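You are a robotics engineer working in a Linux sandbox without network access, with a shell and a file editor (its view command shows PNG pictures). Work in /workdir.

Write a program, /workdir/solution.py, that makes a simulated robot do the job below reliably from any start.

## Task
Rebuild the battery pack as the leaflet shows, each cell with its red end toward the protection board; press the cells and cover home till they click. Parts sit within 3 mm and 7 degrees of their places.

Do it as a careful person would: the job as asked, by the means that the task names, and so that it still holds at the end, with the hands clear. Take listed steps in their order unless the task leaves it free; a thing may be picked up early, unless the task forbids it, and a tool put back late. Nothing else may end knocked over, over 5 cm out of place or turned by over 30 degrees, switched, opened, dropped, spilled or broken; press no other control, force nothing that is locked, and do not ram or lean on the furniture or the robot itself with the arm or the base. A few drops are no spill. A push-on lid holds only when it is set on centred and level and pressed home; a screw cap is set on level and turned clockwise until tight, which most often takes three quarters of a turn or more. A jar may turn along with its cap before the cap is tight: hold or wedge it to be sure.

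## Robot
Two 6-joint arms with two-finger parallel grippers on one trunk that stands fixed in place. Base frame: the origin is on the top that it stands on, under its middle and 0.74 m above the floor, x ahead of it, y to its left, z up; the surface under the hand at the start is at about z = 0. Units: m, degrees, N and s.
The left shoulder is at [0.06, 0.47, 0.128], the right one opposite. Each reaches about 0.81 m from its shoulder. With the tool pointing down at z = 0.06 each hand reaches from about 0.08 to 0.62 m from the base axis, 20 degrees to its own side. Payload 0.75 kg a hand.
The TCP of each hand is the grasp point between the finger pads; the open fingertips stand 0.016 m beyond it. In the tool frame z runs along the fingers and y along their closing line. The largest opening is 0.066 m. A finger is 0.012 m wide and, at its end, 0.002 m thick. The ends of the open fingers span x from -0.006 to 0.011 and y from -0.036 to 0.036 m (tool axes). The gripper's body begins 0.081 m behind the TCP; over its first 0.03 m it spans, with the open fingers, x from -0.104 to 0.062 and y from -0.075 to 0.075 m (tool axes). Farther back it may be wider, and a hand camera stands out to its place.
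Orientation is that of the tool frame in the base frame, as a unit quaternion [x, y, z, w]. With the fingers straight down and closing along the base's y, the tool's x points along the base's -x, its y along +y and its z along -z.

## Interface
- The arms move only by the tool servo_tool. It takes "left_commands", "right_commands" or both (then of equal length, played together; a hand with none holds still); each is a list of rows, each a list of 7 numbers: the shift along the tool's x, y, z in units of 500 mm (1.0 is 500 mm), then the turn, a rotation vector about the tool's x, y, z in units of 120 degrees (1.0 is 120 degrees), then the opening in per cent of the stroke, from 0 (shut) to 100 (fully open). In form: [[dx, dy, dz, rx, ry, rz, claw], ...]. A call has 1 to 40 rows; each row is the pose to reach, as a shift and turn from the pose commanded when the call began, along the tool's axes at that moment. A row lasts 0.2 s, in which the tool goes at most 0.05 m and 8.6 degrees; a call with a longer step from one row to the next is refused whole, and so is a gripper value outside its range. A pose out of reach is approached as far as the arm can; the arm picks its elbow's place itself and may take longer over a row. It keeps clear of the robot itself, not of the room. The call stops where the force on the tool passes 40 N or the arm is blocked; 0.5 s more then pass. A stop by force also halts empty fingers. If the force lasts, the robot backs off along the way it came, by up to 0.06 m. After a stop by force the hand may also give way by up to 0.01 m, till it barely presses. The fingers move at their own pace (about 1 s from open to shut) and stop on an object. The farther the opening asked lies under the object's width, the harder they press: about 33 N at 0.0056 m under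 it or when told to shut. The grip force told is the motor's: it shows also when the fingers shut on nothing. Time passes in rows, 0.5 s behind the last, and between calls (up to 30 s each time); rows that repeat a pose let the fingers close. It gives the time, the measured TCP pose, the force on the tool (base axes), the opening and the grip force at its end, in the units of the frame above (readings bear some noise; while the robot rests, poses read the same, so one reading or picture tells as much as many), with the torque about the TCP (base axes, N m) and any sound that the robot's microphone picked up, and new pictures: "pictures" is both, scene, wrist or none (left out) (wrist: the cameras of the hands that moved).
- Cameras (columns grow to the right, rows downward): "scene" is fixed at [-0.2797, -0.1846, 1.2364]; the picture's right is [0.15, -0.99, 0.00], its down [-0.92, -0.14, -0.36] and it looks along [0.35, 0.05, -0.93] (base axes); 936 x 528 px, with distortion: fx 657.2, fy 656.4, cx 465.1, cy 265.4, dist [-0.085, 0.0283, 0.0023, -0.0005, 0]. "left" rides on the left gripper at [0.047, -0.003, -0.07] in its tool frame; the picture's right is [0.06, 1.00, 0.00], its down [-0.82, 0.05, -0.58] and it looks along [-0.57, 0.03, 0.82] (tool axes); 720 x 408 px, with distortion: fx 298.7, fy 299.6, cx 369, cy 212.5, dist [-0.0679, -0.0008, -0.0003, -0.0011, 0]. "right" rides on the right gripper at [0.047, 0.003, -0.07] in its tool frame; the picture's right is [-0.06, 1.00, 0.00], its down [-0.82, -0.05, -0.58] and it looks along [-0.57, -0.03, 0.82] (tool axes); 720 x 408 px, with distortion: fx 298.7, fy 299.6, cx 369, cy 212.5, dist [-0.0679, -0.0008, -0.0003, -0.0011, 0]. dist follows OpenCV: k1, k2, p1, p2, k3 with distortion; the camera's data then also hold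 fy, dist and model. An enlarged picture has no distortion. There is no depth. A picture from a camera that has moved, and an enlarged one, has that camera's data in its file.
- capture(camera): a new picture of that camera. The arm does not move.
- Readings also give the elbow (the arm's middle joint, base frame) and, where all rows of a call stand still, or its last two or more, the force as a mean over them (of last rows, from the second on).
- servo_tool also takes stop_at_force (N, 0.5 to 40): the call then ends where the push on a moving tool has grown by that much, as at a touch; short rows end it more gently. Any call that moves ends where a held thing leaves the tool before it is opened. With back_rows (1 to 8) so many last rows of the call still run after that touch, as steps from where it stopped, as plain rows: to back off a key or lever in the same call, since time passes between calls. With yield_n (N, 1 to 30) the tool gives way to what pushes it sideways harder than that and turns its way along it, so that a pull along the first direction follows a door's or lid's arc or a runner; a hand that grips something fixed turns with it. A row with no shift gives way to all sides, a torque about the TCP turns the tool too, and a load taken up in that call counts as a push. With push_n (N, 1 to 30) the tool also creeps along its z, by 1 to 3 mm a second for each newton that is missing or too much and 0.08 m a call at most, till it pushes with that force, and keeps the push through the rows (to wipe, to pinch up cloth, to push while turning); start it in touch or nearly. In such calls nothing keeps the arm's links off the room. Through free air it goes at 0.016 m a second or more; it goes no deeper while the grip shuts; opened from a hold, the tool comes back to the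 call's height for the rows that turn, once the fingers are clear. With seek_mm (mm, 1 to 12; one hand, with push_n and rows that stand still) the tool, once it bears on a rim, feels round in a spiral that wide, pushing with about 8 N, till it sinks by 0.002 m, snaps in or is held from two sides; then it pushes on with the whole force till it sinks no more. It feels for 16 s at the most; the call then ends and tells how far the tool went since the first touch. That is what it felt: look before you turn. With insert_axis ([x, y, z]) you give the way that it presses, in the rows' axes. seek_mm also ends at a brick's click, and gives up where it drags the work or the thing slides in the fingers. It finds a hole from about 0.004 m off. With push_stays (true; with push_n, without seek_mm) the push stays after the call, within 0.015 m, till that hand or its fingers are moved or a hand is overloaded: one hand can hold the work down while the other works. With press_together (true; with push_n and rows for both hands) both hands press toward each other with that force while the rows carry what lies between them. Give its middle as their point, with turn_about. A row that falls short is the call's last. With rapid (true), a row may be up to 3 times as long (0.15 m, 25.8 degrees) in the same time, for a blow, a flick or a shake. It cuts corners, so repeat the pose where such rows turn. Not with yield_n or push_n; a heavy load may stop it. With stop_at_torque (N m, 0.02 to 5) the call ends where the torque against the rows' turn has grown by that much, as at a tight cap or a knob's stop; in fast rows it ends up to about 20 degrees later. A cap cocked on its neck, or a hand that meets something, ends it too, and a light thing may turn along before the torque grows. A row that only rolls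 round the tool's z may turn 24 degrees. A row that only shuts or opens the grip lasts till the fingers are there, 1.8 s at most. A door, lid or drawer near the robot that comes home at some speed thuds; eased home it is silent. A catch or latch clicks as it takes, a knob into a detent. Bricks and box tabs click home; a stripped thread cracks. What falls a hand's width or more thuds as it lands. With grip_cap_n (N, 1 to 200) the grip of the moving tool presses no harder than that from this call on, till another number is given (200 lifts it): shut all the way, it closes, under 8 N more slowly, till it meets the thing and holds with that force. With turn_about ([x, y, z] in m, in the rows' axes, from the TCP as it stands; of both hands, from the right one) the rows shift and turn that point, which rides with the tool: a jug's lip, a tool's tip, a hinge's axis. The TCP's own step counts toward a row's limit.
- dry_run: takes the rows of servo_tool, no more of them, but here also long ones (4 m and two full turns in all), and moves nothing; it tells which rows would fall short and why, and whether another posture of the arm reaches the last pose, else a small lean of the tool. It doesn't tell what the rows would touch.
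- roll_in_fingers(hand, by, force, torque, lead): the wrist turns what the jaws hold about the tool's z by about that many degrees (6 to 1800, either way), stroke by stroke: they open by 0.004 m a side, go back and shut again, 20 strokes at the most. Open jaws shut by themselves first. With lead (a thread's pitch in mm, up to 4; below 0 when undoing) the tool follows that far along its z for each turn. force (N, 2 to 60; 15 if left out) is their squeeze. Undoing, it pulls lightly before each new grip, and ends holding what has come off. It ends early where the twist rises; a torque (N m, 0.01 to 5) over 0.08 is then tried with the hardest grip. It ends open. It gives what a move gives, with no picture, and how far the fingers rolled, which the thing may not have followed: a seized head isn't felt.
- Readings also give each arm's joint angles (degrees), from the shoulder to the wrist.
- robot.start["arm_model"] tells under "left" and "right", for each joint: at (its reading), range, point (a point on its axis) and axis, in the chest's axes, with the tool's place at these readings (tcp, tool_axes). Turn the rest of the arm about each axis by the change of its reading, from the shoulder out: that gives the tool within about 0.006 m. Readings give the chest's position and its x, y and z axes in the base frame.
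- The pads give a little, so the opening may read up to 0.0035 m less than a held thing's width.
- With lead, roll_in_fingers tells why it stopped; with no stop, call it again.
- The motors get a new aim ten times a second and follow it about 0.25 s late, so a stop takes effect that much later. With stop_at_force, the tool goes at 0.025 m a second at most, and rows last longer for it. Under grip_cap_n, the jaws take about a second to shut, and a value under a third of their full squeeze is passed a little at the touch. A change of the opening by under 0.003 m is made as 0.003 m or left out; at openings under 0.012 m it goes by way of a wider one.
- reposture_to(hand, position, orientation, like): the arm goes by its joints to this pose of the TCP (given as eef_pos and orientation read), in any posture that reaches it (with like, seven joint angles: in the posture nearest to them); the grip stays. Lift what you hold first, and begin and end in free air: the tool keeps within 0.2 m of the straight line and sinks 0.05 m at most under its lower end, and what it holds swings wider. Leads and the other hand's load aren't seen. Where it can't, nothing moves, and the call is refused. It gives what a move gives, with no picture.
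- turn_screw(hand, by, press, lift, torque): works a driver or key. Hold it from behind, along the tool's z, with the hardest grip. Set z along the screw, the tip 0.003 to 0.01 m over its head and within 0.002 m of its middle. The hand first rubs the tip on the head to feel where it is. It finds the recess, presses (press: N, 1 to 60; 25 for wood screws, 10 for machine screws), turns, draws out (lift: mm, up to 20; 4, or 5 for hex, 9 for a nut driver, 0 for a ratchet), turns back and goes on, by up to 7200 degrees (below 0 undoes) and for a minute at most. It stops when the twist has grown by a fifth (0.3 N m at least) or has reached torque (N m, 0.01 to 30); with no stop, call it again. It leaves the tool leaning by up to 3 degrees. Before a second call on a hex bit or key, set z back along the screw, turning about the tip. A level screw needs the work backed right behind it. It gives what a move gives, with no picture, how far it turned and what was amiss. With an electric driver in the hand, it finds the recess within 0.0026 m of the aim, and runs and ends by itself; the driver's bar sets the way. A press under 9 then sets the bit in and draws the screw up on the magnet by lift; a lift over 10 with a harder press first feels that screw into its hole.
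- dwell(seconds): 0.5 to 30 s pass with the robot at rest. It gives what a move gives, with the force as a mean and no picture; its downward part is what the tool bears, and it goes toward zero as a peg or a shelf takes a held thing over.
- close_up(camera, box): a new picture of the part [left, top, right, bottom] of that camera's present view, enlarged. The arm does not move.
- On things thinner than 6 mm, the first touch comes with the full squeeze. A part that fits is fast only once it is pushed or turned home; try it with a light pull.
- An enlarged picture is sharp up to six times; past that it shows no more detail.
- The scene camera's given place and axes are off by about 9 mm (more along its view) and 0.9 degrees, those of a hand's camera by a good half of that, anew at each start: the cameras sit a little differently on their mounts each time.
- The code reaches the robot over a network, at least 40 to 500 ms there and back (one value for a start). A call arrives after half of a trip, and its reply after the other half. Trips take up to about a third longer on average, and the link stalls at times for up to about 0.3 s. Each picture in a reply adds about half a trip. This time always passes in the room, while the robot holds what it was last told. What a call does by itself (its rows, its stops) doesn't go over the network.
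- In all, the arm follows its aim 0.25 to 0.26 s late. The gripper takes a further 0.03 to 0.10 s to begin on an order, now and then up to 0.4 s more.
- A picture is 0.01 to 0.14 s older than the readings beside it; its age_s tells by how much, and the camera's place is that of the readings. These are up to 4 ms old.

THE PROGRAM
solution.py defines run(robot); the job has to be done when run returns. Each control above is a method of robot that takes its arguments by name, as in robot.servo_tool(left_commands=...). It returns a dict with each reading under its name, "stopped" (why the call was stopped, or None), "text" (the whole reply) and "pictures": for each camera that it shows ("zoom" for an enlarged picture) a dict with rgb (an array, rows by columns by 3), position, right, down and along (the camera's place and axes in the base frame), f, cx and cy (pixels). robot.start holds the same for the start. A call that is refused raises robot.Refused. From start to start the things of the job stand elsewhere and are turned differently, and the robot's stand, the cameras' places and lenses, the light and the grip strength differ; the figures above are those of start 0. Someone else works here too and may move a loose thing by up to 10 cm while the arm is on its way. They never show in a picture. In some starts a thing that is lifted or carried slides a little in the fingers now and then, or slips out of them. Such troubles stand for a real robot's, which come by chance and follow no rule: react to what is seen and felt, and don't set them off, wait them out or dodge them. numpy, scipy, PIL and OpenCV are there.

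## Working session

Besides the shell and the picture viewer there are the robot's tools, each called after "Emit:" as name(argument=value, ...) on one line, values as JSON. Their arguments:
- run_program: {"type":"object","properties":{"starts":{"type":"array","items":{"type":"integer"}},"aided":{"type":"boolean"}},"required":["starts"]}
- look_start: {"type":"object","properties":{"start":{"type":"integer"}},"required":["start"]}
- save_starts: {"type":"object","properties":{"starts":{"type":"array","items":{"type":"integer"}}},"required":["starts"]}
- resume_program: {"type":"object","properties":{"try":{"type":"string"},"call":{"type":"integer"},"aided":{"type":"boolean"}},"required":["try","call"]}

Start 0 reads:
time: 0.0
left_eef_pos: [0.2865, 0.0207, 0.2137]
left_orientation: [0.004, 1.0, 0.01, -0.006]
left_ft_force: [0.0, -0.8, 0.4]
left_moment: [0.01, 0.01, -0.01]
left_gripper_width: 0.0659
left_finger_force: 0.1
left_joint angles: [63.2, 33.7, 0.0, 43.1, 0.1, 104.6, 62.6]
left_elbow: [0.157, 0.277, 0.345]
right_eef_pos: [0.2984, -0.2933, 0.2776]
right_orientation: [-0.001, 1.0, -0.005, -0.008]
right_ft_force: [0.6, 0.3, 0.6]
right_moment: [-0.01, 0.0, 0.02]
right_gripper_width: 0.0659
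right_finger_force: 0.1
right_joint angles: [36.5, -10.5, 0.0, 92.2, 0.0, 99.4, 36.4]
right_elbow: [0.0629, -0.4678, 0.434]
chest position: [0.0, -0.0001, 0.1278]
chest axes: [[1.0, 0.0, 0.0], [0.0, 1.0, 0.0], [0.0, 0.0, 1.0]]
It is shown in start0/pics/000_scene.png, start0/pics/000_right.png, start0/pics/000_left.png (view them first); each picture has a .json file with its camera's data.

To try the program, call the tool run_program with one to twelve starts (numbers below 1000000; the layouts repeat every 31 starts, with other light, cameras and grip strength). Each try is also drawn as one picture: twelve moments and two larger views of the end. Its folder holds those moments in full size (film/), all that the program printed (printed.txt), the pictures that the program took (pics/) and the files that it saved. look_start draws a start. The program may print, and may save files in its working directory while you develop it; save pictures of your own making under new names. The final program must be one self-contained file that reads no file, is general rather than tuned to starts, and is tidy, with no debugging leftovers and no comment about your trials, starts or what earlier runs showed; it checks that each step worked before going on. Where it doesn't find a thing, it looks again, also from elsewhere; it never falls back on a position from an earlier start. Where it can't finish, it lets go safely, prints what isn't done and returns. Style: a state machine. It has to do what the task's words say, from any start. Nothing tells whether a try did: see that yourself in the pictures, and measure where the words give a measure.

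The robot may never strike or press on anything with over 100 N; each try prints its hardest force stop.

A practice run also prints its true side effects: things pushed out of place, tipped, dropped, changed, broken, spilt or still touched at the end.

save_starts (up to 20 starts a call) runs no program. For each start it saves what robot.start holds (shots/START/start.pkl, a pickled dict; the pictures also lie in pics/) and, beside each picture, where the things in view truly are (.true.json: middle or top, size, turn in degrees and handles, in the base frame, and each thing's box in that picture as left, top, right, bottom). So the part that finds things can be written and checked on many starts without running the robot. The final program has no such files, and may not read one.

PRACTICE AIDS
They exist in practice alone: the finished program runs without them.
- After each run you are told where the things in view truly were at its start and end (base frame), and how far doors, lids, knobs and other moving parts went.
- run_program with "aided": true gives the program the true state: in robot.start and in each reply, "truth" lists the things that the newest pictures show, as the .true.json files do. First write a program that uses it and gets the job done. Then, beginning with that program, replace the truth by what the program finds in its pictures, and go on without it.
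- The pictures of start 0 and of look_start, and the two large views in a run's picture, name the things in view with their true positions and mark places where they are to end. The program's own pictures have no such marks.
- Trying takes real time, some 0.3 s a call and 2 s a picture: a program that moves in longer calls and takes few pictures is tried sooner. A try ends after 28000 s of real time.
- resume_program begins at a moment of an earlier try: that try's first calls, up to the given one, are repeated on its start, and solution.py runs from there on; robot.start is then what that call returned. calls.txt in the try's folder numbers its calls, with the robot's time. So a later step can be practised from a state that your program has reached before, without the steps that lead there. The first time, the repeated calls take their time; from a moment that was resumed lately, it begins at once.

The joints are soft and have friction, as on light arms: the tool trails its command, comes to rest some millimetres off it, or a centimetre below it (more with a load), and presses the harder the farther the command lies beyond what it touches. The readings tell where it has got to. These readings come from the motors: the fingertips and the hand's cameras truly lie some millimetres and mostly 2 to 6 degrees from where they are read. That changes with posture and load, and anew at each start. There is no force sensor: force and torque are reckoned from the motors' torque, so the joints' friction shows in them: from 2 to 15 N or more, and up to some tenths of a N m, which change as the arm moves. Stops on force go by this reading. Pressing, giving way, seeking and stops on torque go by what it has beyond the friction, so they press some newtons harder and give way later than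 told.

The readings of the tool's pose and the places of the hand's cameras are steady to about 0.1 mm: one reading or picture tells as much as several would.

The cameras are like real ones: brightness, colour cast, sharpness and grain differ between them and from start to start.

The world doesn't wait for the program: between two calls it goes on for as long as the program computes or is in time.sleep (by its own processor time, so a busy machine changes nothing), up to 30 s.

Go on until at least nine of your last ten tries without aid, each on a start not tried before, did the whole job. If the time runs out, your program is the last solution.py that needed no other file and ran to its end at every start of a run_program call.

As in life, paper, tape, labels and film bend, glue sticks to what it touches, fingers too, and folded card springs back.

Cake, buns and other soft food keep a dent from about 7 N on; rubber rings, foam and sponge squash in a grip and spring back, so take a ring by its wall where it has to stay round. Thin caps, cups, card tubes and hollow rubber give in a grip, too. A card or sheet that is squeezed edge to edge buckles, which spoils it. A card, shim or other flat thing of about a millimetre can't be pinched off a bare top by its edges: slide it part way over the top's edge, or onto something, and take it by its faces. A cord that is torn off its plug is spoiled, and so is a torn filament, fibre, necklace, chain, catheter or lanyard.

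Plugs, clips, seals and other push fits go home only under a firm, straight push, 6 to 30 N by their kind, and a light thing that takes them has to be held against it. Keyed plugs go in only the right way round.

```bash
cd /workdir; ls -laR . | head -50; cat start0/pics/*.json; nproc; free -g; python3 -V
```

```text
.:
total 16
drwxr-xr-x  4 agent agent 4096 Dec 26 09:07 .
drwxr-xr-x 22 root  root  4096 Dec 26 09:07 ..
drwxr-xr-x  2 agent agent 4096 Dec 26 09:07 pics
drwxr-xr-x  3 agent agent 4096 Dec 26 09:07 start0

./pics:
total 8
drwxr-xr-x 2 agent agent 4096 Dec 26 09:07 .
drwxr-xr-x 4 agent agent 4096 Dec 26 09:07 ..

./start0:
total 12
drwxr-xr-x 3 agent agent 4096 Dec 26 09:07 .
drwxr-xr-x 4 agent agent 4096 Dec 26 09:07 ..
drwxr-xr-x 2 agent agent 4096 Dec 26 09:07 pics

./start0/pics:
total 1368
drwxr-xr-x 2 agent agent   4096 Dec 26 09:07 .
drwxr-xr-x 3 agent agent   4096 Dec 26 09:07 ..
-rw-r--r-- 1 agent agent    279 Jan  1  1970 000_left.json
-rw-r--r-- 1 agent agent 368353 Jan  1  1970 000_left.png
-rw-r--r-- 1 agent agent    278 Jan  1  1970 000_right.json
-rw-r--r-- 1 agent agent 420093 Jan  1  1970 000_right.png
-rw-r--r-- 1 agent agent    276 Jan  1  1970 000_scene.json
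-rw-r--r-- 1 agent agent 588108 Jan  1  1970 000_scene.png
{"position": [0.2411, 0.0173, 0.2836], "right": [-0.0499, 0.9985, 0.0206], "down": [0.8243, 0.0296, 0.5653], "along": [0.5639, 0.0453, -0.8247], "f": 298.7, "cx": 369.0, "cy": 212.5, "fy": 299.6, "dist": [-0.0679, -0.0008, -0.0003, -0.0011, 0], "model": "radial", "age_s": 0.033}{"position": [0.2519, -0.2893, 0.3487], "right": [0.058, 0.9983, -0.0125], "down": [0.8261, -0.041, 0.562], "along": [0.5606, -0.0428, -0.827], "f": 298.7, "cx": 369.0, "cy": 212.5, "fy": 299.6, "dist": [-0.0679, -0.0008, -0.0003, -0.0011, 0], "model": "radial", "age_s": 0.054}{"position": [-0.2797, -0.1846, 1.2364], "right": [0.1476, -0.9891, 0.0], "down": [-0.9237, -0.1378, -0.3576], "along": [0.3537, 0.0528, -0.9339], "f": 657.2, "cx": 465.1, "cy": 265.4, "fy": 656.4, "dist": [-0.085, 0.0283, 0.0023, -0.0005, 0], "model": "radial", "age_s": 0.1}2
               total        used        free      shared  buff/cache   available
Mem:               3           0           3           0           0           3
Swap:              0           0           0
Python 3.13.15
```

View /workdir/start0/pics/000_scene.png

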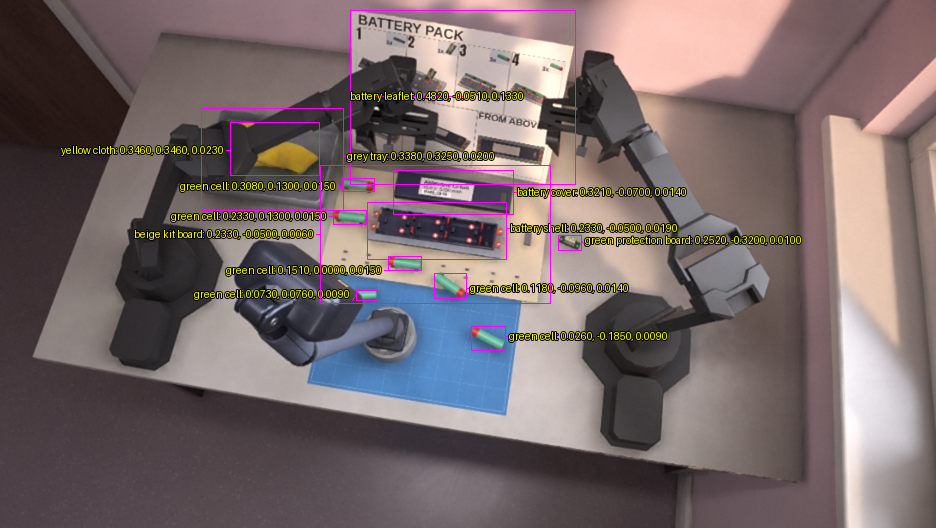

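View /workdir/start0/pics/000_right.png

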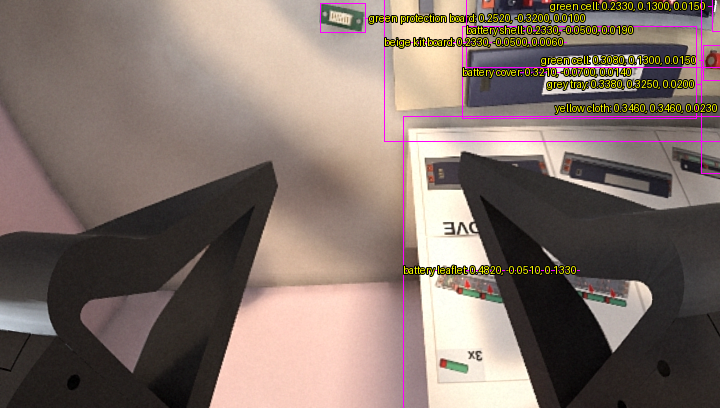

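View /workdir/start0/pics/000_left.png

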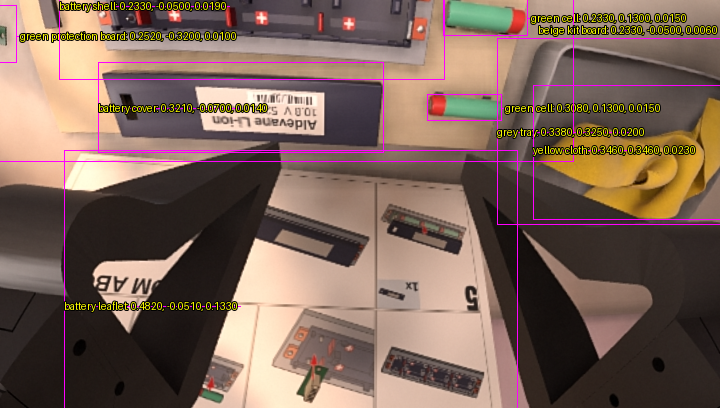

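Emit:
save_starts(starts=[0,1,2,3,4,5,6,7,8,9,10,11,12,13,14,15,16,17,18,19])

```text
shots/0: start.pkl, pics/000_scene.true.json, pics/000_right.true.json, pics/000_left.true.json
shots/1: start.pkl, pics/000_scene.true.json, pics/000_right.true.json, pics/000_left.true.json
shots/2: start.pkl, pics/000_scene.true.json, pics/000_right.true.json, pics/000_left.true.json
shots/3: start.pkl, pics/000_scene.true.json, pics/000_right.true.json, pics/000_left.true.json
shots/4: start.pkl, pics/000_scene.true.json, pics/000_right.true.json, pics/000_left.true.json
shots/5: start.pkl, pics/000_scene.true.json, pics/000_right.true.json, pics/000_left.true.json
shots/6: start.pkl, pics/000_scene.true.json, pics/000_right.true.json, pics/000_left.true.json
shots/7: start.pkl, pics/000_scene.true.json, pics/000_right.true.json, pics/000_left.true.json
shots/8: start.pkl, pics/000_scene.true.json, pics/000_right.true.json, pics/000_left.true.json
shots/9: start.pkl, pics/000_scene.true.json, pics/000_right.true.json, pics/000_left.true.json
shots/10: start.pkl, pics/000_scene.true.json, pics/000_right.true.json, pics/000_left.true.json
shots/11: start.pkl, pics/000_scene.true.json, pics/000_right.true.json, pics/000_left.true.json
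shots/12: start.pkl, pics/000_scene.true.json, pics/000_right.true.json, pics/000_left.true.json
shots/13: start.pkl, pics/000_scene.true.json, pics/000_right.true.json, pics/000_left.true.json
shots/14: start.pkl, pics/000_scene.true.json, pics/000_right.true.json, pics/000_left.true.json
shots/15: start.pkl, pics/000_scene.true.json, pics/000_right.true.json, pics/000_left.true.json
shots/16: start.pkl, pics/000_scene.true.json, pics/000_right.true.json, pics/000_left.true.json
shots/17: start.pkl, pics/000_scene.true.json, pics/000_right.true.json, pics/000_left.true.json
shots/18: start.pkl, pics/000_scene.true.json, pics/000_right.true.json, pics/000_left.true.json
shots/19: start.pkl, pics/000_scene.true.json, pics/000_right.true.json, pics/000_left.true.json
```

Emit:
save_starts(starts=[20,21,22,23,24,25,26,27,28,29,30,31,32,33])

```text
shots/20: start.pkl, pics/000_scene.true.json, pics/000_right.true.json, pics/000_left.true.json
shots/21: start.pkl, pics/000_scene.true.json, pics/000_right.true.json, pics/000_left.true.json
shots/22: start.pkl, pics/000_scene.true.json, pics/000_right.true.json, pics/000_left.true.json
shots/23: start.pkl, pics/000_scene.true.json, pics/000_right.true.json, pics/000_left.true.json
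shots/24: start.pkl, pics/000_scene.true.json, pics/000_right.true.json, pics/000_left.true.json
shots/25: start.pkl, pics/000_scene.true.json, pics/000_right.true.json, pics/000_left.true.json
shots/26: start.pkl, pics/000_scene.true.json, pics/000_right.true.json, pics/000_left.true.json
shots/27: start.pkl, pics/000_scene.true.json, pics/000_right.true.json, pics/000_left.true.json
shots/28: start.pkl, pics/000_scene.true.json, pics/000_right.true.json, pics/000_left.true.json
shots/29: start.pkl, pics/000_scene.true.json, pics/000_right.true.json, pics/000_left.true.json
shots/30: start.pkl, pics/000_scene.true.json, pics/000_right.true.json, pics/000_left.true.json
shots/31: start.pkl, pics/000_scene.true.json, pics/000_right.true.json, pics/000_left.true.json
shots/32: start.pkl, pics/000_scene.true.json, pics/000_right.true.json, pics/000_left.true.json
shots/33: start.pkl, pics/000_scene.true.json, pics/000_right.true.json, pics/000_left.true.json
```

```bash
cd /workdir; ls -R shots/0; cat shots/0/pics/000_scene.true.json; echo; python3 -c "
import pickle
d=pickle.load(open('shots/0/start.pkl','rb'))
for k,v in d.items():
    if k=='pictures':
        for c,p in v.items(): print(c,{a:(b.shape if a=='rgb' else b) for a,b in p.items()})
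    else: print(k,v)
"
```

```text
shots/0:
pics
start.pkl

shots/0/pics:
000_left.json
000_left.png
000_left.true.json
000_right.json
000_right.png
000_right.true.json
000_scene.json
000_scene.png
000_scene.true.json
{"time_s": 0.0, "things": [{"name": "green protection board", "centre": [0.252, -0.32, 0.01], "size": [0.018, 0.044, 0.02], "yaw": -17.0, "tilt": 0, "foot_top_z": [0.0, 0.02], "box": [558, 235, 581, 250]}, {"name": "green cell", "centre": [0.073, 0.076, 0.009], "size": [0.065, 0.018, 0.018], "yaw": 100.0, "tilt": 166, "foot_top_z": [-0.002, 0.02], "box": [356, 290, 377, 300]}, {"name": "green cell", "centre": [0.151, 0.0, 0.015], "size": [0.065, 0.018, 0.018], "yaw": 90.0, "tilt": 0, "foot_top_z": [0.005, 0.024], "box": [388, 256, 421, 270]}, {"name": "green cell", "centre": [0.118, -0.096, 0.014], "size": [0.065, 0.018, 0.018], "yaw": -117.0, "tilt": 11, "foot_top_z": [0.003, 0.025], "box": [434, 273, 466, 298]}, {"name": "green cell", "centre": [0.026, -0.185, 0.009], "size": [0.065, 0.018, 0.018], "yaw": 71.0, "tilt": 42, "foot_top_z": [-0.004, 0.022], "box": [471, 326, 505, 350]}, {"name": "green cell", "centre": [0.233, 0.13, 0.015], "size": [0.065, 0.018, 0.018], "yaw": 90.0, "tilt": 0, "foot_top_z": [0.005, 0.024], "box": [333, 210, 366, 224]}, {"name": "green cell", "centre": [0.308, 0.13, 0.015], "size": [0.065, 0.018, 0.018], "yaw": -90.0, "tilt": 0, "foot_top_z": [0.005, 0.024], "box": [342, 178, 374, 191]}, {"name": "battery cover", "centre": [0.321, -0.07, 0.014], "size": [0.242, 0.058, 0.018], "yaw": -90.0, "tilt": 0, "foot_top_z": [0.005, 0.023], "box": [393, 170, 513, 214]}, {"name": "battery shell", "centre": [0.233, -0.05, 0.019], "size": [0.272, 0.084, 0.027], "yaw": -90.0, "tilt": 0, "foot_top_z": [0.005, 0.032], "box": [367, 202, 506,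 259]}, {"name": "beige kit board", "centre": [0.233, -0.05, 0.006], "size": [0.44, 0.24, 0.011], "yaw": -90.0, "tilt": 0, "foot_top_z": [0.0, 0.011], "box": [320, 165, 550, 303]}, {"name": "battery leaflet", "centre": [0.482, -0.051, 0.133], "size": [0.42, 0.193, 0.265], "yaw": -93.0, "tilt": 0, "foot_top_z": [0.0, 0.265], "box": [350, 10, 575, 184]}, {"name": "grey tray", "centre": [0.338, 0.325, 0.02], "size": [0.27, 0.19, 0.04], "yaw": -90.0, "tilt": 0, "foot_top_z": [0.0, 0.04], "box": [201, 108, 343, 210]}, {"name": "yellow cloth", "centre": [0.346, 0.346, 0.023], "corners": [[0.27, 0.45, 0.005], [0.318, 0.247, 0.023], [0.367, 0.235, 0.005], [0.339, 0.456, 0.03]], "top_z": 0.057, "own_corners": [[0.367, 0.235, 0.005], [0.377, 0.349, 0.005], [0.267, 0.422, 0.005], [0.401, 0.314, 0.005]], "lies_open": 0.21, "box": [230, 122, 319, 175]}]}
stopped None
text time: 0.0
left_eef_pos: [0.2865, 0.0207, 0.2137]
left_orientation: [0.004, 1.0, 0.01, -0.006]
left_ft_force: [0.0, -0.8, 0.4]
left_moment: [0.01, 0.01, -0.01]
left_gripper_width: 0.0659
left_finger_force: 0.1
left_joint angles: [63.2, 33.7, 0.0, 43.1, 0.1, 104.6, 62.6]
left_elbow: [0.157, 0.277, 0.345]
right_eef_pos: [0.2984, -0.2933, 0.2776]
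right_orientation: [-0.001, 1.0, -0.005, -0.008]
right_ft_force: [0.6, 0.3, 0.6]
right_moment: [-0.01, 0.0, 0.02]
right_gripper_width: 0.0659
right_finger_force: 0.1
right_joint angles: [36.5, -10.5, 0.0, 92.2, 0.0, 99.4, 36.4]
right_elbow: [0.0629, -0.4678, 0.434]
chest position: [0.0, -0.0001, 0.1278]
chest axes: [[1.0, 0.0, 0.0], [0.0, 1.0, 0.0], [0.0, 0.0, 1.0]]
time 0.0
left_eef_pos [0.2865, 0.0207, 0.2137]
left_orientation [0.004, 1.0, 0.01, -0.006]
left_ft_force [0.0, -0.8, 0.4]
left_moment [0.01, 0.01, -0.01]
left_gripper_width 0.0659
left_finger_force 0.1
left_joint angles [63.2, 33.7, 0.0, 43.1, 0.1, 104.6, 62.6]
left_elbow [0.157, 0.277, 0.345]
right_eef_pos [0.2984, -0.2933, 0.2776]
right_orientation [-0.001, 1.0, -0.005, -0.008]
right_ft_force [0.6, 0.3, 0.6]
right_moment [-0.01, 0.0, 0.02]
right_gripper_width 0.0659
right_finger_force 0.1
right_joint angles [36.5, -10.5, 0.0, 92.2, 0.0, 99.4, 36.4]
right_elbow [0.0629, -0.4678, 0.434]
chest position [0.0, -0.0001, 0.1278]
chest axes [[1.0, 0.0, 0.0], [0.0, 1.0, 0.0], [0.0, 0.0, 1.0]]
scene {'position': array([-0.2797, -0.1846,  1.2364]), 'right': array([ 0.1476, -0.9891,  0.    ]), 'down': array([-0.9237, -0.1378, -0.3576]), 'along': array([ 0.3537,  0.0528, -0.9339]), 'f': 657.2, 'cx': 465.1, 'cy': 265.4, 'fy': 656.4, 'dist': array([-0.085 ,  0.0283,  0.0023, -0.0005,  0.    ]), 'model': 'radial', 'age_s': 0.1, 'rgb': (528, 936, 3)}
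right {'position': array([ 0.2519, -0.2893,  0.3487]), 'right': array([ 0.058 ,  0.9983, -0.0125]), 'down': array([ 0.8261, -0.041 ,  0.562 ]), 'along': array([ 0.5606, -0.0428, -0.827 ]), 'f': 298.7, 'cx': 369.0, 'cy': 212.5, 'fy': 299.6, 'dist': array([-0.0679, -0.0008, -0.0003, -0.0011,  0.    ]), 'model': 'radial', 'age_s': 0.054, 'rgb': (408, 720, 3)}
left {'position': array([0.2411, 0.0173, 0.2836]), 'right': array([-0.0499,  0.9985,  0.0206]), 'down': array([0.8243, 0.0296, 0.5653]), 'along': array([ 0.5639,  0.0453, -0.8247]), 'f': 298.7, 'cx': 369.0, 'cy': 212.5, 'fy': 299.6, 'dist': array([-0.0679, -0.0008, -0.0003, -0.0011,  0.    ]), 'model': 'radial', 'age_s': 0.033, 'rgb': (408, 720, 3)}
arm_model {'left': {'at': [63.21, 33.67, 0.0, 43.1, 0.09, 104.61, 62.65], 'range': [[-175.0, 175.0], [-104.0, 70.0], [0.0, 0.0], [2.0, 178.0], [-175.0, 175.0], [-105.0, 126.0], [-175.0, 175.0]], 'point': [[0.06, 0.47, -0.048], [0.06, 0.47, 0.0], [0.06, 0.47, 0.0], [0.1573, 0.2773, 0.2167], [0.2451, 0.1035, 0.2624], [0.289, 0.0166, 0.2853], [0.2877, 0.0188, 0.1806]], 'axis': [[0.0, 0.0, -1.0], [0.8927, 0.4507, 0.0], [0.0, 0.0, 0.0], [0.8927, 0.4507, 0.0], [-0.4388, 0.869, -0.2288], [0.8928, 0.4504, -0.0015], [0.0122, -0.0209, 0.9997]], 'slides': [False, False, False, False, False, False, False], 'tcp': [0.2866, 0.0208, 0.0856], 'tool_axes': [[-0.9999, 0.0092, 0.0116], [0.0095, 0.9997, 0.0208], [-0.0114, 0.0209, -0.9997]]}, 'right': {'at': [36.52, -10.52, 0.0, 92.2, 0.03, 99.41, 36.36], 'range': [[-175.0, 175.0], [-104.0, 70.0], [0.0, 0.0], [2.0, 178.0], [-175.0, 175.0], [-105.0, 126.0], [-175.0, 175.0]], 'point': [[0.06, -0.47, -0.048], [0.06, -0.47, 0.0], [0.06, -0.47, 0.0], [0.0631, -0.4677, 0.3059], [0.2221, -0.35, 0.3348], [0.3016, -0.2911, 0.3493], [0.3, -0.2922, 0.2445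]], 'axis': [[0.0, 0.0, 1.0], [-0.5951, 0.8036, 0.0], [0.0, 0.0, 0.0], [-0.5951, 0.8036, 0.0], [0.7952, 0.5889, 0.1447], [-0.5952, 0.8036, 0.0006], [-0.0157, -0.0109, -0.9998]], 'slides': [False, False, False, False, False, False, False], 'tcp': [0.2985, -0.2933, 0.1496], 'tool_axes': [[-0.9999, -0.0021, 0.0149], [-0.0022, 0.9999, -0.0109], [-0.0149, -0.0109, -0.9998]]}}
```

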